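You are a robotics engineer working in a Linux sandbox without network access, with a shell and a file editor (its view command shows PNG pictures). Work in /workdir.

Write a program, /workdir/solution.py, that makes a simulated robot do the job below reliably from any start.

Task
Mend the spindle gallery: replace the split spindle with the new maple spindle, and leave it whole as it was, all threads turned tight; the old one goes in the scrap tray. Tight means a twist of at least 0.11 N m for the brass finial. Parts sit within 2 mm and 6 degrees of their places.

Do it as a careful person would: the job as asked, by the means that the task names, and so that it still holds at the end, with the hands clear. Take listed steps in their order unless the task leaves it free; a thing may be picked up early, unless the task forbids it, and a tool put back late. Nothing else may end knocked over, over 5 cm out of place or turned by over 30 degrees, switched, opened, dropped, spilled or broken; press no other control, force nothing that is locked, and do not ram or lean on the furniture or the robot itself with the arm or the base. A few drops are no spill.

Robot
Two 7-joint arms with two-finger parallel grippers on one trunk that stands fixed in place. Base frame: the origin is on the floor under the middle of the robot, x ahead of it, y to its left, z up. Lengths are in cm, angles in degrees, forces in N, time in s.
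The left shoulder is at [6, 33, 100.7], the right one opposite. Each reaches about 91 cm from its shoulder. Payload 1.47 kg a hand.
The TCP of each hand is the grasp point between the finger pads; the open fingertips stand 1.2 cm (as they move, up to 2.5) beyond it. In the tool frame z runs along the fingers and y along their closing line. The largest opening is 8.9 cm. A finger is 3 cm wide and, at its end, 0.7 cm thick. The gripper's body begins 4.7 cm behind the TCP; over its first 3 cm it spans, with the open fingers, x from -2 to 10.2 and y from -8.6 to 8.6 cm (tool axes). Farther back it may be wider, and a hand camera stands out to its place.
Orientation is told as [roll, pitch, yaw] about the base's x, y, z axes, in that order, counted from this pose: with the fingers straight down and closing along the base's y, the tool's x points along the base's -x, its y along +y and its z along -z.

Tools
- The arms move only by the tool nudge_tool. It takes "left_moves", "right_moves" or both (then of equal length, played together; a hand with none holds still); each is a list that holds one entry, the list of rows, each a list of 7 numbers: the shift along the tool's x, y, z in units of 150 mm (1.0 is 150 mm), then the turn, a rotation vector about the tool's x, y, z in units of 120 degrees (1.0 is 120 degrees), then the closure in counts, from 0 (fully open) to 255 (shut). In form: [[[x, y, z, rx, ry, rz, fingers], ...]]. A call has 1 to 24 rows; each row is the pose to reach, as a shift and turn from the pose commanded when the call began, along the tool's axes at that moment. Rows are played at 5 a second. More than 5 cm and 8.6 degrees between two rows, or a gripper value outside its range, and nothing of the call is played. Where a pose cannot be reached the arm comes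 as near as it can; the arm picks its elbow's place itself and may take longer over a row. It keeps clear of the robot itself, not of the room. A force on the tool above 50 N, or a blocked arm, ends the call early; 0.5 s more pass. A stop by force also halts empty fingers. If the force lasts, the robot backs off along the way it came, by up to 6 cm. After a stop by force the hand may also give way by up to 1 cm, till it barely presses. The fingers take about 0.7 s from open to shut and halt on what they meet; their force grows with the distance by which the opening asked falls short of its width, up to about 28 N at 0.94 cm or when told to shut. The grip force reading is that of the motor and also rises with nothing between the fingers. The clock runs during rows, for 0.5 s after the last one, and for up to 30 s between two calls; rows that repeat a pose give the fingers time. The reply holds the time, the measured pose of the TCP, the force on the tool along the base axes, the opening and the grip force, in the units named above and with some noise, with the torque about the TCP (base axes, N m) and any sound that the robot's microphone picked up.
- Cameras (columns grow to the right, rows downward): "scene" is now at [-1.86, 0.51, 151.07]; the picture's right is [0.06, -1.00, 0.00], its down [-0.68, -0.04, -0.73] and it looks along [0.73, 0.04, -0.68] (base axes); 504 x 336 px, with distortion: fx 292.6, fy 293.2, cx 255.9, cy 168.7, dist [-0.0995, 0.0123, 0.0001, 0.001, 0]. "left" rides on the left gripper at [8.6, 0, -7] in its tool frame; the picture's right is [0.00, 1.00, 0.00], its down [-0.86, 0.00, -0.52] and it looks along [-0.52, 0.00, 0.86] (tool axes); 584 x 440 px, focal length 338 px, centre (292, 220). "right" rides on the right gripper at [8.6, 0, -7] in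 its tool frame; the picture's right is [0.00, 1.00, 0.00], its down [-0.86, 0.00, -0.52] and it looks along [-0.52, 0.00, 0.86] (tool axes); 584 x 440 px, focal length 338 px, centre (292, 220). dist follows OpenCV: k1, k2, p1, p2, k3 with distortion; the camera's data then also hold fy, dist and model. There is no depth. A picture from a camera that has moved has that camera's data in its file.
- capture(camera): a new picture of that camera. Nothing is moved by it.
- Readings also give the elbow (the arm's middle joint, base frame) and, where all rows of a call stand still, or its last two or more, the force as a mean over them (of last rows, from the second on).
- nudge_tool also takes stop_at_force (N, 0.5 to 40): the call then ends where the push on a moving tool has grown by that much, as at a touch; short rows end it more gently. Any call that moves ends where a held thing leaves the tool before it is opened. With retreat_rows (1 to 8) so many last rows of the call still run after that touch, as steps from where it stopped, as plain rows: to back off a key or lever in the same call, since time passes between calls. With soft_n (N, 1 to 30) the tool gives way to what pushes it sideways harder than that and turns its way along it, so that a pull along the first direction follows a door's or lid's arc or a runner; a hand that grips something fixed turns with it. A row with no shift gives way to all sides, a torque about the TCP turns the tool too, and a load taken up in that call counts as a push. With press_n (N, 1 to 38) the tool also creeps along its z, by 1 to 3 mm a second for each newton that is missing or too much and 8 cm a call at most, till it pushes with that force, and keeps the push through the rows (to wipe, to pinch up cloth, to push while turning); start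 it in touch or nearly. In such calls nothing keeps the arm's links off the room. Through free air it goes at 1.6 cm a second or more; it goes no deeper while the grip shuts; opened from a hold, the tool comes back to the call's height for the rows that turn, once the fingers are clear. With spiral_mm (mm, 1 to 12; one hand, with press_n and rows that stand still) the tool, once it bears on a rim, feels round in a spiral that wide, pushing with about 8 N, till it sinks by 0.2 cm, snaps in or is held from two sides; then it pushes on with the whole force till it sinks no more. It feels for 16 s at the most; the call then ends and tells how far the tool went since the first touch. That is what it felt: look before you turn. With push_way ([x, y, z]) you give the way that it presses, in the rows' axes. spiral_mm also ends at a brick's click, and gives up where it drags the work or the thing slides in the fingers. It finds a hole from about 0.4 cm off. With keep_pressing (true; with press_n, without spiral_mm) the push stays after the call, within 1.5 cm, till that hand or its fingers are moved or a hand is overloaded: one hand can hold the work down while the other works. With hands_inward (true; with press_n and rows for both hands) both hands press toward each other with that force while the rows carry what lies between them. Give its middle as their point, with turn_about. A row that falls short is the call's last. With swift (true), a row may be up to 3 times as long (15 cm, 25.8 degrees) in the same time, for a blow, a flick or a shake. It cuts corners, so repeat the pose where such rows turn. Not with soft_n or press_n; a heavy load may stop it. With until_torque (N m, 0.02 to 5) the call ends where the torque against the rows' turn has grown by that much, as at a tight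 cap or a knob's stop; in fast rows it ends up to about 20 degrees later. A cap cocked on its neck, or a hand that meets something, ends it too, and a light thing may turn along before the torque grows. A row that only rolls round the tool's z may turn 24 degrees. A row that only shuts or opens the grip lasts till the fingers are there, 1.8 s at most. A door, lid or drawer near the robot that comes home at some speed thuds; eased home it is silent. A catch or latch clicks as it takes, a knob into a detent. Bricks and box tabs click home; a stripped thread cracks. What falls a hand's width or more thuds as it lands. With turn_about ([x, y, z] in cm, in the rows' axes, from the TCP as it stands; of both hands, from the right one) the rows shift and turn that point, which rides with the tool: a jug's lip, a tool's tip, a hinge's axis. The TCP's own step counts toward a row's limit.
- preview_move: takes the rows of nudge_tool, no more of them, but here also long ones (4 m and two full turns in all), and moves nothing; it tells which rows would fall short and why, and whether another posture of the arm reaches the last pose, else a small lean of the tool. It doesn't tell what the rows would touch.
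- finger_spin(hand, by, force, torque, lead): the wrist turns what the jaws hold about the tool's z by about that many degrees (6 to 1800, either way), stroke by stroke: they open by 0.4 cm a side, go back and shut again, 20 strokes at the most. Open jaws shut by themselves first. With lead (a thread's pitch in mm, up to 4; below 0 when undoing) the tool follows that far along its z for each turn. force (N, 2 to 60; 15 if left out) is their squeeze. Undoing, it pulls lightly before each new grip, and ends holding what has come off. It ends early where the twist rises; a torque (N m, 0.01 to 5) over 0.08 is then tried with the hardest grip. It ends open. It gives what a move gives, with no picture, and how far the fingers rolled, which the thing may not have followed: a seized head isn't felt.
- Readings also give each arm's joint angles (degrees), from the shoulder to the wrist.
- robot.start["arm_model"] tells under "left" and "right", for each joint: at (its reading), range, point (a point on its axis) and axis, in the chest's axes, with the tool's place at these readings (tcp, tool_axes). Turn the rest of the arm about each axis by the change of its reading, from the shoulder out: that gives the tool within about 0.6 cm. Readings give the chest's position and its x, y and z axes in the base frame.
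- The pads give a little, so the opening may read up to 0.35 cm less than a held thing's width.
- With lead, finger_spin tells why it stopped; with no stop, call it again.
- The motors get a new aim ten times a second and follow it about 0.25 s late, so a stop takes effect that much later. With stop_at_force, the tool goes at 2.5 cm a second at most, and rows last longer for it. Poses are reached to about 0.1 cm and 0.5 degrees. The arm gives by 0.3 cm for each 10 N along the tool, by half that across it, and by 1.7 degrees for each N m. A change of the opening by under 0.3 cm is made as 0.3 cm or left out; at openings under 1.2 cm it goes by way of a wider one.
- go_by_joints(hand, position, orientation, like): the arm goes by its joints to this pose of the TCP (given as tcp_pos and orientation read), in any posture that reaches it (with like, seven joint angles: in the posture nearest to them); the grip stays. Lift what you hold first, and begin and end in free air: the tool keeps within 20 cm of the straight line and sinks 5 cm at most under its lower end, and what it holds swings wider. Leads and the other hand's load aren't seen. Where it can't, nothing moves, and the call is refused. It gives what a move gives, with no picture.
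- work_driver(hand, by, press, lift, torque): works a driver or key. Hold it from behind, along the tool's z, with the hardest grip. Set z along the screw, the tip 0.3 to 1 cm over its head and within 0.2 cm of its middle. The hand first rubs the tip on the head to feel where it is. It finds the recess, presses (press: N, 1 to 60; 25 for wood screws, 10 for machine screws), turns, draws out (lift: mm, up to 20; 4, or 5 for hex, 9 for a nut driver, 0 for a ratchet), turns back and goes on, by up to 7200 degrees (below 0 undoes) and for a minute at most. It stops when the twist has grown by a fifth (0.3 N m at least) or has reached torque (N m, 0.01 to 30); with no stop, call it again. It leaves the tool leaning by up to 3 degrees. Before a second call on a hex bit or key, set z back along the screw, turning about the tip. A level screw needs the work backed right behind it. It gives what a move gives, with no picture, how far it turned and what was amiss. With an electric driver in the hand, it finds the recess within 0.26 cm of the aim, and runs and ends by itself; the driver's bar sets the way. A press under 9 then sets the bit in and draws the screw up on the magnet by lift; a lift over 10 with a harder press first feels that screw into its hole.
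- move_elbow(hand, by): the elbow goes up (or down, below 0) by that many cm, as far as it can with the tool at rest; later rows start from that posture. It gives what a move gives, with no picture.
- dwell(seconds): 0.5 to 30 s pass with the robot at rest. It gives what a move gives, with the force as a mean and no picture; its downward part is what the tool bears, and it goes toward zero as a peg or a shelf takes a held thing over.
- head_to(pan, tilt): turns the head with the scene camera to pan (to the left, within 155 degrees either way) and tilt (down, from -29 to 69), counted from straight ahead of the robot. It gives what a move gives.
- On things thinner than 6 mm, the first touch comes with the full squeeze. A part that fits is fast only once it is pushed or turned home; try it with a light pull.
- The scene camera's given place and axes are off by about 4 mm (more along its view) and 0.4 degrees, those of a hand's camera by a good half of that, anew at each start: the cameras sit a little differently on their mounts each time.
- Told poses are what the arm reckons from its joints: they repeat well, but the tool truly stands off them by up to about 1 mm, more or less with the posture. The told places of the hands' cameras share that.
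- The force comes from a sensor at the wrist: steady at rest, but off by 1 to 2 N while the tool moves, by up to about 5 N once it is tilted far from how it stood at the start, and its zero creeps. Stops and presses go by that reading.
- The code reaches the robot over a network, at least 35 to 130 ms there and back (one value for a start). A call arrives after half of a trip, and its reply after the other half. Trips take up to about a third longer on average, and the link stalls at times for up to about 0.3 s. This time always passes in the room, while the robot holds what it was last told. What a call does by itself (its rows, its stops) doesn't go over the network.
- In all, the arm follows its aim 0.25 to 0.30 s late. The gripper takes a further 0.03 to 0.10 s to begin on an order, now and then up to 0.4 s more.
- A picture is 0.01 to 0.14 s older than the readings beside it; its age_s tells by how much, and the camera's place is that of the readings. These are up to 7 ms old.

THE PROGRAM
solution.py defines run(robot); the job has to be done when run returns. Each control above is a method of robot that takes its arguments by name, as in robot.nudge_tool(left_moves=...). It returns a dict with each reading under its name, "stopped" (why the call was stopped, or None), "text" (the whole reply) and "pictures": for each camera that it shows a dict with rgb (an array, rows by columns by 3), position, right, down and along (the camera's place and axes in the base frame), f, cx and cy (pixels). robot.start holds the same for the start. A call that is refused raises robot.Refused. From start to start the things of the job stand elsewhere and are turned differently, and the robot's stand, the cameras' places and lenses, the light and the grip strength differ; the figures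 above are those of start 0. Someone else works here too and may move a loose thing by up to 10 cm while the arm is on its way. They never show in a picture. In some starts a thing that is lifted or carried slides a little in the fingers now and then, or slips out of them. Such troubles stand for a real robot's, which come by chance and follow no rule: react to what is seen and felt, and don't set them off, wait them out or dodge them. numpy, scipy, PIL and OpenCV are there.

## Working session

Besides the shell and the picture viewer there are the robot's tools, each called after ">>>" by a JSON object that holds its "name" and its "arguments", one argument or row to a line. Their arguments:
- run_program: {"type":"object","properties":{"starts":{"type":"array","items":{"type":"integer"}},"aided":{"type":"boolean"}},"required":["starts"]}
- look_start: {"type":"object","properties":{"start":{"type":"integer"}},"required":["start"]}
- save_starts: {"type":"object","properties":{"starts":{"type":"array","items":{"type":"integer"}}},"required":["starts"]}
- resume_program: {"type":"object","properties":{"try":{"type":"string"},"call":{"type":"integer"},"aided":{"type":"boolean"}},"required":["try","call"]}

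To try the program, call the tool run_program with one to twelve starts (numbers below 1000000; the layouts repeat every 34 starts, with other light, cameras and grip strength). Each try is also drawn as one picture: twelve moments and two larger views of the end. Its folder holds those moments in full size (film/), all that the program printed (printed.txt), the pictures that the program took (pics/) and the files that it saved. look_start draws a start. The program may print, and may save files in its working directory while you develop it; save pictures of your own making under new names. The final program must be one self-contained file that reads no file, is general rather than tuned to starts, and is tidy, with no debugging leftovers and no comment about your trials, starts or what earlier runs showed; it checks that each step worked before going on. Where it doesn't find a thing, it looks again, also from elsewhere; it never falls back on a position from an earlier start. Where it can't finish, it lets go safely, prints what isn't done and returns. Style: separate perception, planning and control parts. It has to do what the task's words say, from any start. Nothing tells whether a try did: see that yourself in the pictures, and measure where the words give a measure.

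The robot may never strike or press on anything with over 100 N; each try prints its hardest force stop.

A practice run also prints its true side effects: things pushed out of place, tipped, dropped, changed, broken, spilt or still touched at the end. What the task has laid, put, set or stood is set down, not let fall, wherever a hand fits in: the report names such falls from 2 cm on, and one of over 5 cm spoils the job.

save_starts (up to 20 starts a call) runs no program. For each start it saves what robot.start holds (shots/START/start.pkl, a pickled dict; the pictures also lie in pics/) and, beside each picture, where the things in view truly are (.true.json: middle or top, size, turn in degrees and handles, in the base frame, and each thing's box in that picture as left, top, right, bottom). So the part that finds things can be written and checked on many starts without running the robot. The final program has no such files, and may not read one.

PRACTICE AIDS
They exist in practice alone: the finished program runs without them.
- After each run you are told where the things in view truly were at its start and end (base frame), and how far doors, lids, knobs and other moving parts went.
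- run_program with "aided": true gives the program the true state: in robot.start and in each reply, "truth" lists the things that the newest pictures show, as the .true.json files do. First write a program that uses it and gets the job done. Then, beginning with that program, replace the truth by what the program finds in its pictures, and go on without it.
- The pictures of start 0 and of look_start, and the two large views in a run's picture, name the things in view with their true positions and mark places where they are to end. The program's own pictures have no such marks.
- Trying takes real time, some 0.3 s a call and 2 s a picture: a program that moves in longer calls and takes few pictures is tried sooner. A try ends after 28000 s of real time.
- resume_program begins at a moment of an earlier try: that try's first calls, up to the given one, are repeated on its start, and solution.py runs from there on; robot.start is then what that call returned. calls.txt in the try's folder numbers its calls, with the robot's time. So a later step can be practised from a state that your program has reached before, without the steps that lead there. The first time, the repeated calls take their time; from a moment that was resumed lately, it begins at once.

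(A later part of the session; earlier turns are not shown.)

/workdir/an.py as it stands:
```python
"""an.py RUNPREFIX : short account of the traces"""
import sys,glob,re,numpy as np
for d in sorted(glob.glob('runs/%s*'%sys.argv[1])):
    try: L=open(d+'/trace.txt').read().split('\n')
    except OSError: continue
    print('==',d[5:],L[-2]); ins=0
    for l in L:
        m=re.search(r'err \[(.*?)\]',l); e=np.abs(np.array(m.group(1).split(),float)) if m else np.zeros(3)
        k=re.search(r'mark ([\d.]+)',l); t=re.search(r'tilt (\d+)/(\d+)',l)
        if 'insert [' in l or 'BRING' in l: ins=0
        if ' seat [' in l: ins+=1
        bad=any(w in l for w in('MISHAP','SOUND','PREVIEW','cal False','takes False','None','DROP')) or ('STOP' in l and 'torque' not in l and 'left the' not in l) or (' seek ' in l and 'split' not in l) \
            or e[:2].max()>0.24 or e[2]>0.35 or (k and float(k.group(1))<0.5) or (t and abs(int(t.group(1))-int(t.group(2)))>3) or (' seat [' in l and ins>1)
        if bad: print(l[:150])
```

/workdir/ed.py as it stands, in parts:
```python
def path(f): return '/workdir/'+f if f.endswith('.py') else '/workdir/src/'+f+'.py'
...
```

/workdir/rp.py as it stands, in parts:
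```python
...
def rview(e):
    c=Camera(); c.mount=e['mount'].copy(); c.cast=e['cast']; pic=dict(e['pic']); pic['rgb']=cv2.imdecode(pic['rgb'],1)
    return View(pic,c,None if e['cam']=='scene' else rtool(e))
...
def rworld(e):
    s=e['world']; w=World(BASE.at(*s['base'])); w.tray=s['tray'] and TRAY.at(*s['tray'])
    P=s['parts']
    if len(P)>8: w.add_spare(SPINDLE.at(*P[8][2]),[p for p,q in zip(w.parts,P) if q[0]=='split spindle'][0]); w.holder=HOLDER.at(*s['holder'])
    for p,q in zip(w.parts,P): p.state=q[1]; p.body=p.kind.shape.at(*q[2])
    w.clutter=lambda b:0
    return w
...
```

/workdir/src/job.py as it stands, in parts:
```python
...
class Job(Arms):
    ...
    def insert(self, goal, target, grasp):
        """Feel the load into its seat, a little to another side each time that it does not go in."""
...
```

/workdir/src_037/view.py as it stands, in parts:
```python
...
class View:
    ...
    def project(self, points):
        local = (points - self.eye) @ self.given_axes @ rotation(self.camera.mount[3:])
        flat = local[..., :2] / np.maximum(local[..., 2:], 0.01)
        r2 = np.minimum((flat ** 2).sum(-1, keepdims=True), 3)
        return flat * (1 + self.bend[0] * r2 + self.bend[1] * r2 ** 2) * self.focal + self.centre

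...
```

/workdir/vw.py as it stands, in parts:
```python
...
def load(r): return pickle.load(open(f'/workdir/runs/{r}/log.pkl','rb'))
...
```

>>> {"name": "run_program", "arguments": {
  "starts": [212,213,214,215,216,217,218,219,220,221,224,225],
  "aided": true
}}

```text
start 212: the program ran to its end; ended at 1162 s after 805 calls; force stops 0; side effects: none; picture: runs/040_start212/film.png
truly, at the start (base frame, cm): maple spindle middle [65.0, 14.5, 86.1], turned -90.0 degrees; new maple spindle middle [62.0, 29.5, 85.1], turned -90.0 degrees; maple spindle middle [65.0, 6.0, 86.1], turned -90.0 degrees; maple spindle middle [65.0, 1.7, 86.1], turned -90.0 degrees; maple spindle middle [65.0, -2.5, 86.1], turned -90.0 degrees; gallery rail middle [65.0, 6.0, 90.3], turned -90.0 degrees; brass finial middle [65.0, 18.8, 92.7], turned -90.0 degrees; brass finial middle [65.0, -6.8, 92.7], turned -90.0 degrees; split spindle middle [65.0, 10.2, 86.1], turned -90.0 degrees; scrap tray top [62.0, -18.5, 80.4], turned -90.0 degrees; scrap tray middle [62.0, -18.5, 81.2], turned -90.0 degrees; gallery base middle [65.0, 6.0, 86.3], turned -90.0 degrees
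truly, at the end (base frame, cm): maple spindle middle [65.0, 14.4, 86.1], turned -90.0 degrees; new maple spindle middle [65.0, 10.1, 86.1], turned -90.0 degrees; maple spindle middle [65.0, 5.9, 86.1], turned -90.0 degrees; maple spindle middle [65.0, 1.7, 86.1], turned -90.0 degrees; maple spindle middle [65.0, -2.6, 86.1], turned -90.0 degrees; gallery rail middle [65.0, 5.9, 90.3], turned -90.0 degrees; brass finial middle [65.0, 18.7, 92.7], turned -133.0 degrees; brass finial middle [64.9, -6.9, 92.7], turned -118.0 degrees; split spindle middle [62.2, -17.6, 81.0], turned -91.0 degrees; scrap tray top [62.0, -18.5, 80.4], turned -90.0 degrees; scrap tray middle [62.0, -18.5, 81.2], turned -90.0 degrees
With the rail: the rail is not where it was. Trying again.
The gallery is mended, its finials are tight and the split spindle lies in the tray.

start 213: the program ran to its end; ended at 1386 s after 909 calls; force stops 0; side effects: none; picture: runs/040_start213/film.png
truly, at the start (base frame, cm): maple spindle middle [70.0, 19.5, 86.1], turned -90.0 degrees; new maple spindle middle [67.0, 34.5, 85.1], turned -90.0 degrees; maple spindle middle [70.0, 11.0, 86.1], turned -90.0 degrees; maple spindle middle [70.0, 6.7, 86.1], turned -90.0 degrees; maple spindle middle [70.0, 2.5, 86.1], turned -90.0 degrees; gallery rail middle [70.0, 11.0, 90.3], turned -90.0 degrees; brass finial middle [70.0, 23.8, 92.7], turned -90.0 degrees; brass finial middle [70.0, -1.8, 92.7], turned -90.0 degrees; split spindle middle [70.0, 15.2, 86.1], turned -90.0 degrees; scrap tray top [67.0, -13.5, 80.4], turned -90.0 degrees; gallery base middle [70.0, 11.0, 86.3], turned -90.0 degrees
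truly, at the end (base frame, cm): maple spindle middle [70.0, 19.5, 86.1], turned -89.0 degrees; new maple spindle middle [70.0, 15.3, 86.1], turned -90.0 degrees; maple spindle middle [69.9, 11.0, 86.1], turned -90.0 degrees; maple spindle middle [69.9, 6.8, 86.1], turned -90.0 degrees; maple spindle middle [69.9, 2.5, 86.1], turned -91.0 degrees; gallery rail middle [69.9, 11.0, 90.3], turned -90.0 degrees; brass finial middle [70.0, 23.8, 92.7], turned -118.0 degrees; brass finial middle [69.9, -1.8, 92.7], turned -120.0 degrees; split spindle middle [67.5, -13.6, 81.1], turned 91.0 degrees; scrap tray top [67.0, -13.5, 80.4], turned -90.0 degrees
The gallery is mended, its finials are tight and the split spindle lies in the tray.

start 214: the program ran to its end; ended at 1111 s after 796 calls; force stops 0; side effects: none; picture: runs/040_start214/film.png
truly, at the start (base frame, cm): maple spindle middle [65.0, 4.5, 86.1], turned -90.0 degrees; new maple spindle middle [62.0, 19.5, 85.1], turned -90.0 degrees; maple spindle middle [65.0, -4.0, 86.1], turned -90.0 degrees; maple spindle middle [65.0, -8.2, 86.1], turned -90.0 degrees; maple spindle middle [65.0, -12.5, 86.1], turned -90.0 degrees; gallery rail middle [65.0, -4.0, 90.3], turned -90.0 degrees; brass finial middle [65.0, 8.8, 92.7], turned -90.0 degrees; brass finial middle [65.0, -16.8, 92.7], turned -90.0 degrees; split spindle middle [65.0, 0.3, 86.1], turned -90.0 degrees; scrap tray top [62.0, -28.5, 80.4], turned -90.0 degrees; gallery base middle [65.0, -4.0, 86.3], turned -90.0 degrees
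truly, at the end (base frame, cm): maple spindle middle [65.1, 4.5, 86.1], turned -91.0 degrees; new maple spindle middle [65.1, 0.3, 86.1], turned -90.0 degrees; maple spindle middle [65.0, -4.0, 86.1], turned -90.0 degrees; maple spindle middle [65.0, -8.2, 86.1], turned -90.0 degrees; maple spindle middle [65.0, -12.5, 86.1], turned -90.0 degrees; gallery rail middle [65.1, -3.9, 90.3], turned -90.0 degrees; brass finial middle [65.1, 8.8, 92.7], turned -92.0 degrees; brass finial middle [64.9, -16.8, 92.7], turned -120.0 degrees; split spindle middle [62.1, -28.4, 81.1], turned 90.0 degrees; scrap tray top [62.0, -28.5, 80.4], turned -90.0 degrees; scrap tray middle [62.0, -28.5, 81.2], turned -90.0 degrees; lid middle [80.5, -30.5, 99.3], turned -110.0 degrees; end rail middle [60.5, 78.5, 87.4], turned 90.0 degrees
The gallery is mended, its finials are tight and the split spindle lies in the tray.

start 215: the program ran to its end; ended at 1096 s after 816 calls; force stops 0; side effects: none; picture: runs/040_start215/film.png
truly, at the start (base frame, cm): maple spindle middle [55.0, 19.5, 86.1], turned -90.0 degrees; new maple spindle middle [52.0, 34.5, 85.1], turned -90.0 degrees; maple spindle middle [55.0, 11.0, 86.1], turned -90.0 degrees; maple spindle middle [55.0, 6.7, 86.1], turned -90.0 degrees; maple spindle middle [55.0, 2.5, 86.1], turned -90.0 degrees; gallery rail middle [55.0, 11.0, 90.3], turned -90.0 degrees; brass finial middle [55.0, 23.8, 92.7], turned -90.0 degrees; brass finial middle [55.0, -1.8, 92.7], turned -90.0 degrees; split spindle middle [55.0, 15.2, 86.1], turned -90.0 degrees; scrap tray top [52.0, -13.5, 80.4], turned -90.0 degrees; lid middle [70.5, -15.5, 99.3], turned -110.0 degrees; scrap tray middle [52.0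, -13.5, 81.2], turned -90.0 degrees; gallery base middle [55.0, 11.0, 86.3], turned -90.0 degrees; honey dye bottle middle [70.5, -15.5, 89.9], turned -110.0 degrees
truly, at the end (base frame, cm): maple spindle middle [54.9, 19.5, 86.1], turned -90.0 degrees; new maple spindle middle [54.9, 15.3, 86.1], turned -90.0 degrees; maple spindle middle [54.9, 11.1, 86.1], turned -90.0 degrees; maple spindle middle [54.9, 6.8, 86.1], turned -89.0 degrees; maple spindle middle [54.9, 2.6, 86.1], turned -89.0 degrees; gallery rail middle [55.0, 11.0, 90.3], turned -90.0 degrees; brass finial middle [54.9, 23.8, 92.7], turned -117.0 degrees; brass finial middle [54.9, -1.8, 92.7], turned 108.0 degrees; split spindle middle [52.4, -13.9, 81.1], turned 91.0 degrees; scrap tray top [52.0, -13.5, 80.4], turned -90.0 degrees; lid middle [70.5, -15.5, 99.3], turned -110.0 degrees; scrap tray middle [52.0, -13.5, 81.2], turned -90.0 degrees; dyed maple slat middle [71.0, 65.5, 82.8], turned -90.0 degrees
The gallery is mended, its finials are tight and the split spindle lies in the tray.

start 216: the program ran to its end; ended at 1129 s after 864 calls; force stops 0; side effects: none; picture: runs/040_start216/film.png
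truly, at the start (base frame, cm): maple spindle middle [65.0, 9.5, 86.1], turned -90.0 degrees; new maple spindle middle [62.0, 24.5, 85.1], turned -90.0 degrees; maple spindle middle [65.0, 1.0, 86.1], turned -90.0 degrees; maple spindle middle [65.0, -3.3, 86.1], turned -90.0 degrees; maple spindle middle [65.0, -7.5, 86.1], turned -90.0 degrees; gallery rail middle [65.0, 1.0, 90.3], turned -90.0 degrees; brass finial middle [65.0, 13.8, 92.7], turned -90.0 degrees; brass finial middle [65.0, -11.8, 92.7], turned -90.0 degrees; split spindle middle [65.0, 5.2, 86.1], turned -90.0 degrees; scrap tray top [62.0, -23.5, 80.4], turned -90.0 degrees; scrap tray middle [62.0, -23.5, 81.2], turned -90.0 degrees
truly, at the end (base frame, cm): maple spindle middle [65.0, 9.6, 86.1], turned -90.0 degrees; new maple spindle middle [65.0, 5.3, 86.1], turned -90.0 degrees; maple spindle middle [65.0, 1.1, 86.1], turned -90.0 degrees; maple spindle middle [64.9, -3.2, 86.1], turned -91.0 degrees; maple spindle middle [64.9, -7.4, 86.1], turned -90.0 degrees; gallery rail middle [65.0, 1.1, 90.3], turned -90.0 degrees; brass finial middle [65.0, 13.9, 92.7], turned -121.0 degrees; brass finial middle [64.9, -11.7, 92.7], turned -121.0 degrees; split spindle middle [62.4, -23.5, 81.1], turned -90.0 degrees; scrap tray top [62.0, -23.5, 80.4], turned -90.0 degrees; scrap tray middle [62.0, -23.5, 81.2], turned -90.0 degrees; lid middle [80.5, -25.5, 99.3], turned -110.0 degrees
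The gallery is mended, its finials are tight and the split spindle lies in the tray.

start 217: the program ran to its end; ended at 1327 s after 860 calls; force stops 0; side effects: none; picture: runs/040_start217/film.png
truly, at the start (base frame, cm): maple spindle middle [65.0, 19.5, 86.1], turned -90.0 degrees; new maple spindle middle [62.0, 34.5, 85.1], turned -90.0 degrees; maple spindle middle [65.0, 11.0, 86.1], turned -90.0 degrees; maple spindle middle [65.0, 6.7, 86.1], turned -90.0 degrees; maple spindle middle [65.0, 2.5, 86.1], turned -90.0 degrees; gallery rail middle [65.0, 11.0, 90.3], turned -90.0 degrees; brass finial middle [65.0, 23.8, 92.7], turned -90.0 degrees; brass finial middle [65.0, -1.8, 92.7], turned -90.0 degrees; split spindle middle [65.0, 15.2, 86.1], turned -90.0 degrees; scrap tray top [62.0, -13.5, 80.4], turned -90.0 degrees; scrap tray middle [62.0, -13.5, 81.2], turned -90.0 degrees
truly, at the end (base frame, cm): maple spindle middle [64.9, 19.6, 86.1], turned -90.0 degrees; new maple spindle middle [65.0, 15.3, 86.1], turned -90.0 degrees; maple spindle middle [64.9, 11.1, 86.1], turned -90.0 degrees; maple spindle middle [65.0, 6.8, 86.1], turned -90.0 degrees; maple spindle middle [65.0, 2.6, 86.1], turned -89.0 degrees; gallery rail middle [65.0, 11.1, 90.3], turned -90.0 degrees; brass finial middle [64.9, 23.8, 92.7], turned -121.0 degrees; brass finial middle [65.0, -1.8, 92.7], turned -11.0 degrees; split spindle middle [62.2, -14.6, 81.0], turned 92.0 degrees; scrap tray top [62.0, -13.5, 80.4], turned -90.0 degrees
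The gallery is mended, its finials are tight and the split spindle lies in the tray.

start 218: the program ran to its end; ended at 1308 s after 911 calls; force stops 0; side effects: none; picture: runs/040_start218/film.png
truly, at the start (base frame, cm): maple spindle middle [70.0, 24.5, 86.1], turned -90.0 degrees; new maple spindle middle [67.0, 39.5, 85.1], turned -90.0 degrees; maple spindle middle [70.0, 16.0, 86.1], turned -90.0 degrees; maple spindle middle [70.0, 11.7, 86.1], turned -90.0 degrees; maple spindle middle [70.0, 7.5, 86.1], turned -90.0 degrees; gallery rail middle [70.0, 16.0, 90.3], turned -90.0 degrees; brass finial middle [70.0, 28.8, 92.7], turned -90.0 degrees; brass finial middle [70.0, 3.2, 92.7], turned -90.0 degrees; split spindle middle [70.0, 20.2, 86.1], turned -90.0 degrees; scrap tray top [67.0, -8.5, 80.4], turned -90.0 degrees
truly, at the end (base frame, cm): maple spindle middle [70.0, 24.5, 86.1], turned -93.0 degrees; new maple spindle middle [70.0, 20.3, 86.1], turned -90.0 degrees; maple spindle middle [69.9, 16.0, 86.1], turned -90.0 degrees; maple spindle middle [69.9, 11.8, 86.1], turned -90.0 degrees; maple spindle middle [69.9, 7.6, 86.1], turned -90.0 degrees; gallery rail middle [69.9, 16.1, 90.3], turned -90.0 degrees; brass finial middle [70.0, 28.8, 92.7], turned -104.0 degrees; brass finial middle [69.9, 3.2, 92.7], turned -31.0 degrees; split spindle middle [67.0, -8.6, 81.1], turned -89.0 degrees; scrap tray top [67.0, -8.5, 80.4], turned -90.0 degrees
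The gallery is mended, its finials are tight and the split spindle lies in the tray.

start 219: the program ran to its end; ended at 1106 s after 827 calls; force stops 0; side effects: none; picture: runs/040_start219/film.png
truly, at the start (base frame, cm): maple spindle middle [60.0, 14.5, 86.1], turned -90.0 degrees; new maple spindle middle [57.0, 29.5, 85.1], turned -90.0 degrees; maple spindle middle [60.0, 6.0, 86.1], turned -90.0 degrees; maple spindle middle [60.0, 1.7, 86.1], turned -90.0 degrees; maple spindle middle [60.0, -2.5, 86.1], turned -90.0 degrees; gallery rail middle [60.0, 6.0, 90.3], turned -90.0 degrees; brass finial middle [60.0, 18.8, 92.7], turned -90.0 degrees; brass finial middle [60.0, -6.8, 92.7], turned -90.0 degrees; split spindle middle [60.0, 10.2, 86.1], turned -90.0 degrees; scrap tray top [57.0, -18.5, 80.4], turned -90.0 degrees; gallery base middle [60.0, 6.0, 86.3], turned -90.0 degrees; scrap tray middle [57.0, -18.5, 81.2], turned -90.0 degrees; lid middle [75.5, -20.5, 99.3], turned -110.0 degrees; sanding block middle [73.5, 16.0, 81.5], turned -82.0 degrees
truly, at the end (base frame, cm): maple spindle middle [59.9, 14.6, 86.1], turned -90.0 degrees; new maple spindle middle [59.9, 10.3, 86.1], turned -90.0 degrees; maple spindle middle [59.9, 6.1, 86.1], turned -90.0 degrees; maple spindle middle [59.9, 1.8, 86.1], turned -90.0 degrees; maple spindle middle [59.9, -2.4, 86.1], turned -90.0 degrees; gallery rail middle [59.9, 6.1, 90.3], turned -90.0 degrees; brass finial middle [59.9, 18.9, 92.7], turned 123.0 degrees; brass finial middle [59.9, -6.7, 92.7], turned -125.0 degrees; split spindle middle [57.0, -18.5, 81.1], turned -89.0 degrees; scrap tray top [57.0, -18.5, 80.4], turned -90.0 degrees; scrap tray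 middle [57.0, -18.5, 81.2], turned -90.0 degrees; lid middle [75.5, -20.5, 99.3], turned -110.0 degrees
With the right finial: the right finial is not where it was. Trying again.
The gallery is mended, its finials are tight and the split spindle lies in the tray.

start 220: the program ran to its end; ended at 1143 s after 846 calls; force stops 0; side effects: none; picture: runs/040_start220/film.png
truly, at the start (base frame, cm): maple spindle middle [60.0, 9.5, 86.1], turned -90.0 degrees; new maple spindle middle [57.0, 24.5, 85.1], turned -90.0 degrees; maple spindle middle [60.0, 1.0, 86.1], turned -90.0 degrees; maple spindle middle [60.0, -3.3, 86.1], turned -90.0 degrees; maple spindle middle [60.0, -7.5, 86.1], turned -90.0 degrees; gallery rail middle [60.0, 1.0, 90.3], turned -90.0 degrees; brass finial middle [60.0, 13.8, 92.7], turned -90.0 degrees; brass finial middle [60.0, -11.8, 92.7], turned -90.0 degrees; split spindle middle [60.0, 5.2, 86.1], turned -90.0 degrees; scrap tray top [57.0, -23.5, 80.4], turned -90.0 degrees; scrap tray middle [57.0, -23.5, 81.2], turned -90.0 degrees; lid middle [75.5, -25.5, 99.3], turned -110.0 degrees; gallery base middle [60.0, 1.0, 86.3], turned -90.0 degrees
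truly, at the end (base frame, cm): maple spindle middle [60.0, 9.4, 86.1], turned -90.0 degrees; new maple spindle middle [60.0, 5.1, 86.1], turned -91.0 degrees; maple spindle middle [60.0, 0.9, 86.1], turned -90.0 degrees; maple spindle middle [60.0, -3.4, 86.1], turned -90.0 degrees; maple spindle middle [60.0, -7.6, 86.1], turned -90.0 degrees; gallery rail middle [59.9, 0.8, 90.3], turned -90.0 degrees; brass finial middle [60.1, 13.7, 92.7], turned -118.0 degrees; brass finial middle [60.0, -11.9, 92.7], turned -119.0 degrees; split spindle middle [57.0, -24.1, 81.1], turned -89.0 degrees; scrap tray top [57.0, -23.5, 80.4], turned -90.0 degrees; scrap tray middle [57.0, -23.5, 81.2], turned -90.0 degrees; lid middle [75.5, -25.5, 99.3], turned -110.0 degrees; honey dye bottle middle [75.5, -25.5, 89.9], turned -110.0 degrees
With the rail: the rail is not where it was. Trying again.
The gallery is mended, its finials are tight and the split spindle lies in the tray.

start 221: the program ran to its end; ended at 1275 s after 969 calls; force stops 0; side effects: none; picture: runs/040_start221/film.png
truly, at the start (base frame, cm): maple spindle middle [65.0, 14.5, 86.1], turned -90.0 degrees; new maple spindle middle [62.0, 29.5, 85.1], turned -90.0 degrees; maple spindle middle [65.0, 6.0, 86.1], turned -90.0 degrees; maple spindle middle [65.0, 1.7, 86.1], turned -90.0 degrees; maple spindle middle [65.0, -2.5, 86.1], turned -90.0 degrees; gallery rail middle [65.0, 6.0, 90.3], turned -90.0 degrees; brass finial middle [65.0, 18.8, 92.7], turned -90.0 degrees; brass finial middle [65.0, -6.8, 92.7], turned -90.0 degrees; split spindle middle [65.0, 10.2, 86.1], turned -90.0 degrees; scrap tray top [62.0, -18.5, 80.4], turned -90.0 degrees
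truly, at the end (base frame, cm): maple spindle middle [65.0, 14.5, 86.1], turned -91.0 degrees; new maple spindle middle [65.0, 10.3, 86.1], turned -91.0 degrees; maple spindle middle [65.0, 6.0, 86.1], turned -91.0 degrees; maple spindle middle [64.9, 1.8, 86.1], turned -91.0 degrees; maple spindle middle [64.9, -2.4, 86.1], turned -91.0 degrees; gallery rail middle [65.0, 6.1, 90.3], turned -90.0 degrees; brass finial middle [65.1, 18.9, 92.7], turned 122.0 degrees; brass finial middle [64.9, -6.7, 92.7], turned 120.0 degrees; split spindle middle [62.1, -18.0, 81.1], turned -91.0 degrees; scrap tray top [62.0, -18.5, 80.4], turned -90.0 degrees; scrap tray middle [62.0, -18.5, 81.2], turned -90.0 degrees
With the left finial: stopped in row 7 (left hand): the held thing left the tool. Trying again.
With the rail: stopped in row 16 (left hand): the held thing left the tool. Trying again.
With the rail: stopped in row 4 (left hand): the held thing left the tool. Trying again.
The gallery is mended, its finials are tight and the split spindle lies in the tray.

start 224: the program ran to its end; ended at 1364 s after 892 calls; force stops 0; side effects: none; picture: runs/040_start224/film.png
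truly, at the start (base frame, cm): maple spindle middle [65.0, 19.5, 86.1], turned -90.0 degrees; new maple spindle middle [62.0, 34.5, 85.1], turned -90.0 degrees; maple spindle middle [65.0, 11.0, 86.1], turned -90.0 degrees; maple spindle middle [65.0, 6.7, 86.1], turned -90.0 degrees; maple spindle middle [65.0, 2.5, 86.1], turned -90.0 degrees; gallery rail middle [65.0, 11.0, 90.3], turned -90.0 degrees; brass finial middle [65.0, 23.8, 92.7], turned -90.0 degrees; brass finial middle [65.0, -1.8, 92.7], turned -90.0 degrees; split spindle middle [65.0, 15.2, 86.1], turned -90.0 degrees; scrap tray top [62.0, -13.5, 80.4], turned -90.0 degrees; scrap tray middle [62.0, -13.5, 81.2], turned -90.0 degrees; gallery base middle [65.0, 11.0, 86.3], turned -90.0 degrees
truly, at the end (base frame, cm): maple spindle middle [65.1, 19.5, 86.1], turned -90.0 degrees; new maple spindle middle [65.0, 15.3, 86.1], turned -90.0 degrees; maple spindle middle [65.0, 11.0, 86.1], turned -91.0 degrees; maple spindle middle [65.0, 6.8, 86.1], turned -90.0 degrees; maple spindle middle [65.0, 2.6, 86.1], turned -90.0 degrees; gallery rail middle [65.1, 11.0, 90.3], turned -90.0 degrees; brass finial middle [65.0, 23.8, 92.7], turned -117.0 degrees; brass finial middle [65.0, -1.8, 92.7], turned 0.0 degrees; split spindle middle [62.5, -13.9, 81.1], turned 91.0 degrees; scrap tray top [62.0, -13.5, 80.4], turned -90.0 degrees
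With the left finial: the left finial is not where it was. Trying again.
The gallery is mended, its finials are tight and the split spindle lies in the tray.

start 225: the program ran to its end; ended at 1506 s after 1028 calls; force stops 0; side effects: none; picture: runs/040_start225/film.png
truly, at the start (base frame, cm): maple spindle middle [70.0, 24.5, 86.1], turned -90.0 degrees; new maple spindle middle [67.0, 39.5, 85.1], turned -90.0 degrees; maple spindle middle [70.0, 16.0, 86.1], turned -90.0 degrees; maple spindle middle [70.0, 11.8, 86.1], turned -90.0 degrees; maple spindle middle [70.0, 7.5, 86.1], turned -90.0 degrees; gallery rail middle [70.0, 16.0, 90.3], turned -90.0 degrees; brass finial middle [70.0, 28.8, 92.7], turned -90.0 degrees; brass finial middle [70.0, 3.2, 92.7], turned -90.0 degrees; split spindle middle [70.0, 20.3, 86.1], turned -90.0 degrees; scrap tray top [67.0, -8.5, 80.4], turned -90.0 degrees
truly, at the end (base frame, cm): maple spindle middle [70.0, 24.4, 86.1], turned -90.0 degrees; new maple spindle middle [70.0, 20.2, 86.1], turned 74.0 degrees; maple spindle middle [70.0, 15.9, 86.1], turned -90.0 degrees; maple spindle middle [70.0, 11.7, 86.1], turned -90.0 degrees; maple spindle middle [70.0, 7.4, 86.1], turned -90.0 degrees; gallery rail middle [70.0, 16.0, 90.3], turned -90.0 degrees; brass finial middle [70.0, 28.7, 92.7], turned -104.0 degrees; brass finial middle [70.0, 3.1, 92.7], turned -30.0 degrees; split spindle middle [66.9, -7.3, 81.1], turned -90.0 degrees; scrap tray top [66.9, -8.1, 80.4], turned -90.0 degrees
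With the split spindle: stopped in row 8 (left hand): the held thing left the tool. Trying again.
With the split spindle: stopped in row 2 (left hand): the held thing left the tool. Trying again.
With the new spindle: stopped in row 12 (left hand): the held thing left the tool. Trying again.
With the rail: stopped in row 11 (left hand): the held thing left the tool. Trying again.
The gallery is mended, its finials are tight and the split spindle lies in the tray.
```

```bash
cd /workdir && python3 an.py 040 | cut -c1-140; grep -h " draw " runs/040_start21[2-4]*/trace.txt | cut -c11-120 | grep -v -E "rail|spindle" | head -24;  grep -h " draw " runs/040_start212*/trace.txt | cut -c11-120 | grep -E "rail|spindle"
```

```text
== 040_start212  805 1162 cpu 43
 390  556   match rail mark 0.00 moved [ 0.05 -0.01  0.  ] err [-3.79 -8.48 -0.09] tilt 0/0
 390  556 MISHAP rail the rail is not where it was [53.15 49.48 86.01] y90 l25.0 4.67
 400  570   seek rail 14 mark 0.93 [54.46  8.09  0.66] err [ 0.1  -0.08 -0.14] tilt 0/0
 405  600   match rail mark 0.91 moved [-0.06 -0.18  0.  ] err [ 0.04 -0.26 -0.14] tilt 0/0
 593  804   draw left finial thread_takes False [ 3.8  1.8  1.4 -1.  -3.8  2.2]
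 733 1024   draw right finial thread_takes False [ 1.6 -1.7 -2.9 -4.4 -0.9]
== 040_start213  909 1386 cpu 26
 647  901   draw left finial thread_takes False [ 3.3  0.7 -1.7 -3.2 -3.5  2.1]
 774 1108   draw right finial thread_takes False [ 3.1  2.2  1.1  0.8 -3.2  1.4]
== 040_start214  796 1111 cpu 24
 212  326   match left finial mark 0.79 moved [-0.01  0.04  0.01] err [ 0.09  0.26 -0.05] tilt 0/0
 326  472   match new spindle mark 0.66 moved [-0.01  0.14 -0.01] err [ 0.1   0.37 -0.09] tilt 0/0
 587  758   draw left finial thread_takes False [ 3.5  1.8  1.7  0.5 -3.1  1.6]
 723  973   draw right finial thread_takes False [ 2.3  0.9 -3.  -3.5  3. ]
== 040_start215  816 1096 cpu 24
 594  734   draw left finial thread_takes False [ 2.9  1.5  1.4 -0.2 -1.7 -4.8  4.8]
 744  962   draw right finial thread_takes False [ 2.7  2.8  1.7 -0.4 -3.6  3.3]
== 040_start216  864 1129 cpu 24
 479  613   seat [64.84  1.32 79.93] 89.94
 572  706   match left finial mark 0.72 moved [-0.01  0.2   0.01] err [-0.07  0.31 -0.04] tilt 0/0
 576  710   match left finial mark 0.77 moved [0.04 0.05 0.01] err [-0.03  0.36 -0.03] tilt 0/0
 594  724   hold left finial [-0.07 -0.05  0.13] err [ 0.01  0.25 -0.18] tilt 1/0
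 648  781   draw left finial thread_takes False [ 2.   1.5 -1.1 -3.  -3.   2.1]
 791  997   draw right finial thread_takes False [ 2.   1.5 -0.5 -1.6 -2.9  1.3]
== 040_start217  860 1327 cpu 24
 617  868   draw left finial thread_takes False [ 1.7  1.  -1.5 -2.8 -3.   2.9]
 750 1079   draw right finial thread_takes False [ 2.4  1.3  0.3 -1.8 -3.9  1.3]
== 040_start218  911 1308 cpu 30
 651  854   draw left finial thread_takes False [ 1.8  2.2 -0.6 -2.8 -3.4  1.1]
 778 1043   draw right finial thread_takes False [ 3.6  1.5 -2.9 -3.7  2.1]
== 040_start219  827 1106 cpu 31
 604  739   draw left finial thread_takes False [ 1.5  1.  -1.6 -2.8 -3.4  2.4]
 673  875   match right finial mark 0.00 moved [-0.12 -0.07 -0.  ] err [ 4.06  5.07 -0.05] tilt 0/0
 673  875 MISHAP right finial the right finial is not where it was [ 47.98 -10.86  87.12] y90 l0.0 4.24
 683  888   seek right finial 14 mark 0.80 [-22.    16.15   1.59] err [-0.    0.07 -0.06] tilt 0/0
 753  973   draw right finial thread_takes False [ 3.6  2.  -0.4 -1.6 -3.4  1.2]
== 040_start220  846 1143 cpu 40
 242  357   hold rail [-0.04 -0.05 -0.01] err [-0.01 -0.26 -0.1 ] tilt 0/0
 261  372   match rail mark 0.90 moved [-0.02 -0.02 -0.02] err [-0.06 -0.28 -0.09] tilt 0/0
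 400  540   match rail mark 0.28 moved [-0.23  0.   -0.  ] err [-0.09  9.32 -0.09] tilt 0/0
 400  540 MISHAP rail the rail is not where it was [47.93 44.36 86.01] y90 l25.0 4.64
 410  553   seek rail 14 mark 0.84 [36.42 12.18  0.62] err [-0.06 -0.26 -0.16] tilt 0/0
 415  583   match rail mark 0.91 moved [ 0.03 -0.03  0.01] err [-0.04 -0.28 -0.15] tilt 0/0
 419  586   match rail mark 0.89 moved [ 0.03 -0.02  0.02] err [-0.01 -0.3  -0.12] tilt 0/0
 434  599   hold rail [ 0.02  0.04 -0.03] err [-0.11 -0.31 -0.16] tilt 0/0
 484  648   seat [59.82  0.75 79.92] 89.84
 628  794   draw left finial thread_takes False [ 3.9  2.5  0.9  0.8 -1.7  2. ]
 773 1008   draw right finial thread_takes False [ 2.9  1.5  1.4  0.6 -2.1  4. ]
 843 1136   match right finial mark 0.76 moved [-0.07  0.03 -0.  ] err [-0.25 -0.03 -0.2 ] tilt 0/0
== 040_start221  969 1274 cpu 71
 192  298 SOUND heard: thud
 192  298 MISHAP left finial stopped in row 7 (left hand): the held thing left the tool [54.77 18.98 96.15] y285 l-0.1 0.0
 203  311   seek left finial 14 mark 0.80 [9.39 7.94 1.11] err [-0.03  0.04 -0.09] tilt 90/90
 203  311 grasp left finial Bench None
 203  311 grasp left finial Bench None
 227  344 PREVIEW left hand would fall short: row 8, 9, 10, 11 (row 8: the arm is stretched; short by 2.2 cm and 28.0 degrees; another postu
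 228  344 PREVIEW left hand would fall short: row 6, 7 (row 6: joint 6 at its end (1 is at the shoulder); short by 2.3 cm and 29.0 degrees; 
 229  344 PREVIEW left hand would fall short: row 8, 9, 10, 11 (row 8: joint 6 at its end (1 is at the shoulder); short by 2.2 cm and 27.0 d
 230  344 PREVIEW left hand would fall short: row 6, 7 (row 6: joint 6 at its end (1 is at the shoulder); short by 2.4 cm and 28.0 degrees; 
 330  451 MISHAP rail stopped in row 16 (left hand): the held thing left the tool [52.68 32.05 85.36] y90 l24.9 0.0
 341  463   seek rail 14 mark 0.83 [22.75 12.1   0.69] err [-0.04 -0.02 -0.11] tilt 0/0
 366  508 MISHAP rail stopped in row 4 (left hand): the held thing left the tool [52.68 31.73 86.82] y90 l25.3 0.0
 377  520   seek rail 14 mark 0.82 [24.66 12.14  0.72] err [-0.08 -0.   -0.07] tilt 0/0
 750  933   draw left finial thread_takes False [ 2.4  1.5 -0.9 -2.4 -3.1  1.3]
 897 1144   draw right finial thread_takes False [ 3.7  2.1  1.5 -2.8 -3.2  1.1]
== 040_start224  892 1364 cpu 33
 554  787   match left finial mark 0.00 moved [-0.09 -0.04  0.  ] err [ 4.84  5.01 -0.  ] tilt 0/0
 554  787 MISHAP left finial the left finial is not where it was [62.93 44.16 87.17] y270 l0.0 4.2
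 564  800   seek left finial 14 mark 0.80 [28.04  7.04  1.59] err [ 0.02  0.08 -0.03] tilt 0/0
 639  894   draw left finial thread_takes False [ 3.7  2.2  0.8  0.8 -2.1  3.6]
 782 1116   draw right finial thread_takes False [ 1.8  1.3 -0.4 -1.8 -3.   0.8]
== 040_start225 1028 1506 cpu 80
 312  494   hold rail [-0.15 -0.04  0.4 ] err [ 0.04 -0.26 -0.15] tilt 3/4
 355  537 MISHAP split spindle stopped in row 8 (left hand): the held thing left the tool [58.53 20.07 90.89] y270 l-0.1 0.0
 386  588 MISHAP split spindle stopped in row 2 (left hand): the held thing left the tool [57.41 15.13 88.  ] y219 l0.1 0.0
 414  633   hold split spindle [-0.05 -0.07  0.22] err [-0.   -0.12 -0.41] tilt 90/90
 421  645   hold split spindle [ 0.06 -0.   -0.  ] err [ 0.09  0.02 -0.34] tilt 75/105
 472  708 MISHAP new spindle stopped in row 12 (left hand): the held thing left the tool [58.04 20.13 89.98] y270 l-0.1 0.0
 483  722   seek new spindle 14 mark 0.85 [ 1.91 11.65  0.65] err [ 0.15 -0.15 -0.18] tilt 90/90
 508  763   hold new spindle [ 0.12  0.01 -0.1 ] err [0.06 0.02 0.02] tilt 0/180
 554  805   match new spindle mark 0.67 moved [-0.    0.07 -0.  ] err [ 0.07  0.01 -0.13] tilt 0/180
 559  811   match new spindle mark 0.79 moved [-0.03 -0.05 -0.  ] err [ 0.05 -0.11 -0.13] tilt 0/180
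 585  843   hold rail [-0.04 -0.01  0.04] err [ 0.03 -0.25 -0.12] tilt 0/0
 587  846 MISHAP rail stopped in row 11 (left hand): the held thing left the tool [58.07 41.33 86.8 ] y91 l24.9 0.0
 598  858   seek rail 14 mark 0.84 [32.4  12.02  0.62] err [ 0.16 -0.05 -0.21] tilt 0/0
 765 1055   draw left finial thread_takes False [ 2.2  1.4 -2.4 -3.4  3.2]
 895 1245   draw right finial thread_takes False [ 4.   1.6 -0.8 -1.1 -2.8  2.1]
1025 1501   match new spindle mark 0.80 moved [ 0.04 -0.12  0.  ] err [ 0.13 -0.15 -0.12] tilt 0/180
  draw right finial unscrew True [-0.8 -0.8 -0.8 -0.8 -0.8 -0.8 -0.8 -0.6 -0.8]
  draw left finial unscrew True [-1.  -1.  -1.1 -1.1 -1.1 -0.9 -0.9 -0.9 -1.1]
  draw left finial take True [-0.1 -0.1 -0.8 -0.9 -1.  -0.5 -0.6 -0.8 -0.7]
  draw left finial thread_takes False [ 3.8  1.8  1.4 -1.  -3.8  2.2]
  draw right finial take True [-0.1 -0.1 -0.4 -0.8 -0.9 -0.8 -0.6 -0.8 -0.8]
  draw right finial thread_takes False [ 1.6 -1.7 -2.9 -4.4 -0.9]
  draw right finial unscrew True [ 0.2 -1.  -1.  -1.  -0.9 -1.  -1.  -0.8 -1.2]
  draw left finial unscrew True [ 0.3 -0.5 -0.7 -0.6 -0.5 -0.6 -0.5 -0.4 -0.4]
  draw left finial take True [ 0.2 -0.4 -0.6 -0.4 -0.7 -0.5 -0.4 -0.5 -0.5]
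  draw left finial thread_takes False [ 3.3  0.7 -1.7 -3.2 -3.5  2.1]
  draw right finial take True [ 0.   0.1  0.2 -0.5 -0.3 -0.3 -0.4 -0.6 -0.3]
  draw right finial thread_takes False [ 3.1  2.2  1.1  0.8 -3.2  1.4]
  draw right finial unscrew True [-0.8 -0.9 -0.7 -0.7 -0.6 -0.6 -0.6 -0.7 -0.6]
  draw left finial unscrew True [ 0.2 -0.5 -0.6 -0.5 -0.4 -0.4 -0.6 -0.3 -0.8]
  draw left finial take True [-0.  -0.1 -0.7 -0.6 -0.7 -0.5 -0.5 -0.7 -0.8]
  draw left finial thread_takes False [ 3.5  1.8  1.7  0.5 -3.1  1.6]
  draw right finial take True [ 0.2  0.2 -0.4 -0.6 -0.6 -0.6 -0.7 -0.6 -0.4]
  draw right finial thread_takes False [ 2.3  0.9 -3.  -3.5  3. ]
  draw rail take True [-0.7 -0.8 -0.7 -0.9 -1.  -0.9 -0.9 -0.9 -0.7 -0.9]
  draw split spindle take True [-0.2 -0.4 -0.5 -0.7]
  draw new spindle take True [ 0.1 -0.1 -0.2  0. ]
  draw rail take True [-0.4 -0.5 -0.7 -0.8 -0.6 -0.6 -0.9 -0.7 -0.8 -0.6]
```

```bash
cd /workdir && grep -h "unscrew " runs/040_start*/trace.txt | grep draw | awk '{print $NF}' | tr -d ']' | sort -n | tr '\n' ' '; echo; grep "  pic" runs/040_start225/trace.txt | awk '$1>470 && $1<600' | cut -c1-100; cat rp.py | head -40
```

```text
-2.4 -1.2 -1.1 -0.9 -0.8 -0.8 -0.8 -0.8 -0.8 -0.7 -0.7 -0.7 -0.6 -0.6 -0.6 -0.6 -0.5 -0.5 -0.4 -0.4 -0.4 -0.3 -0.3 -0.2     0.2 0.3 0.8 
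 480  720   pic 40 fill_row/bring/find/look_at
 483  722   pic 41 fill_row/bring/find/look_at
 488  744   pic 42 bring/take/approach/aim
 495  750   pic 43 bring/take/approach/aim
 504  757   pic 44 fill_row/bring/put/check_hold
 508  763   pic 45 bring/put/insert/check_hold
 513  767   pic 46 bring/put/insert
 554  805   pic 47 bring/put/insert
 559  811   pic 48 <module>/fill_row/look_at
 564  826   pic 49 bring/take/approach/aim
 570  831   pic 50 bring/take/approach/aim
 585  843   pic 51 cap/bring/put/check_hold
 595  856   pic 52 cap/bring/find/look_at
 598  858   pic 53 cap/bring/find/look_at
from dev import *
src('geometry','shapes','parts','view','world','plan'); from dev import *
def entry(r,i): return load(r)[i]
def rview(e):
    c=Camera(); c.mount=e['mount'].copy(); c.cast=e['cast']; pic=dict(e['pic']); pic['rgb']=cv2.imdecode(pic['rgb'],1)
    return View(pic,c,None if e['cam']=='scene' else rtool(e))
def rtool(e): return fingers(round(e['width'],1)).at(*e['tool'])
def rworld(e):
    s=e['world']; w=World(BASE.at(*s['base'])); w.tray=s['tray'] and TRAY.at(*s['tray'])
    P=s['parts']
    if len(P)>8: w.add_spare(SPINDLE.at(*P[8][2]),[p for p,q in zip(w.parts,P) if q[0]=='split spindle'][0]); w.holder=HOLDER.at(*s['holder'])
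    for p,q in zip(w.parts,P): p.state=q[1]; p.body=p.kind.shape.at(*q[2])
    w.clutter=lambda b:0
    return w
def part_of(w,name): return [p for p in w.parts if p.name==name][0]
def show(items,name='a'):
    ims=[]
    for e,extra in items:
        v=rview(e); ims.append(lab(draw(v,extra,1) if extra else v.picture['rgb'],'%d %s'%(e['n'],e['tag'][-30:])))
    sheet(ims,name=name)
if __name__=='__main__':
    L=load(sys.argv[1]); show([(L[int(i)],[]) for i in sys.argv[2:]])
```

```bash
cd /workdir && grep -h "unscrew " runs/040_start*/trace.txt | grep draw | cut -c11-120 | grep -E "False|-1\.[3-9]|-2\.| 0\.[2-9] *\]"; cat > /tmp/t.py <<'E'
import sys; sys.path.insert(0,'/workdir')
from rp import *
L=load('040_start225'); ims=[]
for i in (40,42,43,51):
    e=L[i]; v=rview(e); w=rworld(e)
    p=[np.array(t['centre']) for t in e['truth'] if t['name']=='new maple spindle']
    if not p: continue
    c=v.project(p[0]); d=np.linalg.norm(v.eye-p[0]); r=int(5.5*338/d)
    im=cv2.getRectSubPix(v.picture['rgb'],(2*r,2*r),tuple(map(float,c))); ims.append(cv2.resize(im,(600,600),interpolation=cv2.INTER_CUBIC))
while len(ims)<4: ims.append(ims[0]*0)
cv2.imwrite('pics/a.png',np.vstack([np.hstack(ims[:2]),np.hstack(ims[2:4])])[...,::-1])
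E
python3 /tmp/t.py
```

```text
  draw right finial unscrew False [-1.6 -2.2 -3.4  0.2]
  draw right finial unscrew False [ 0.1 -1.7 -3.2  0.3]
  draw right finial unscrew False [-0.8 -1.9 -1.9 -2.5 -3.6 -0.9]
  draw left finial unscrew False [ 0.6 -1.8 -3.3  0.8]
  draw right finial unscrew False [-2.  -2.1 -3.2 -2.4]
  draw right finial unscrew False [-1.6 -2.4 -3.2 -0. ]
  draw right finial unscrew False [-1.6 -2.9 -3.4 -0.7]
```

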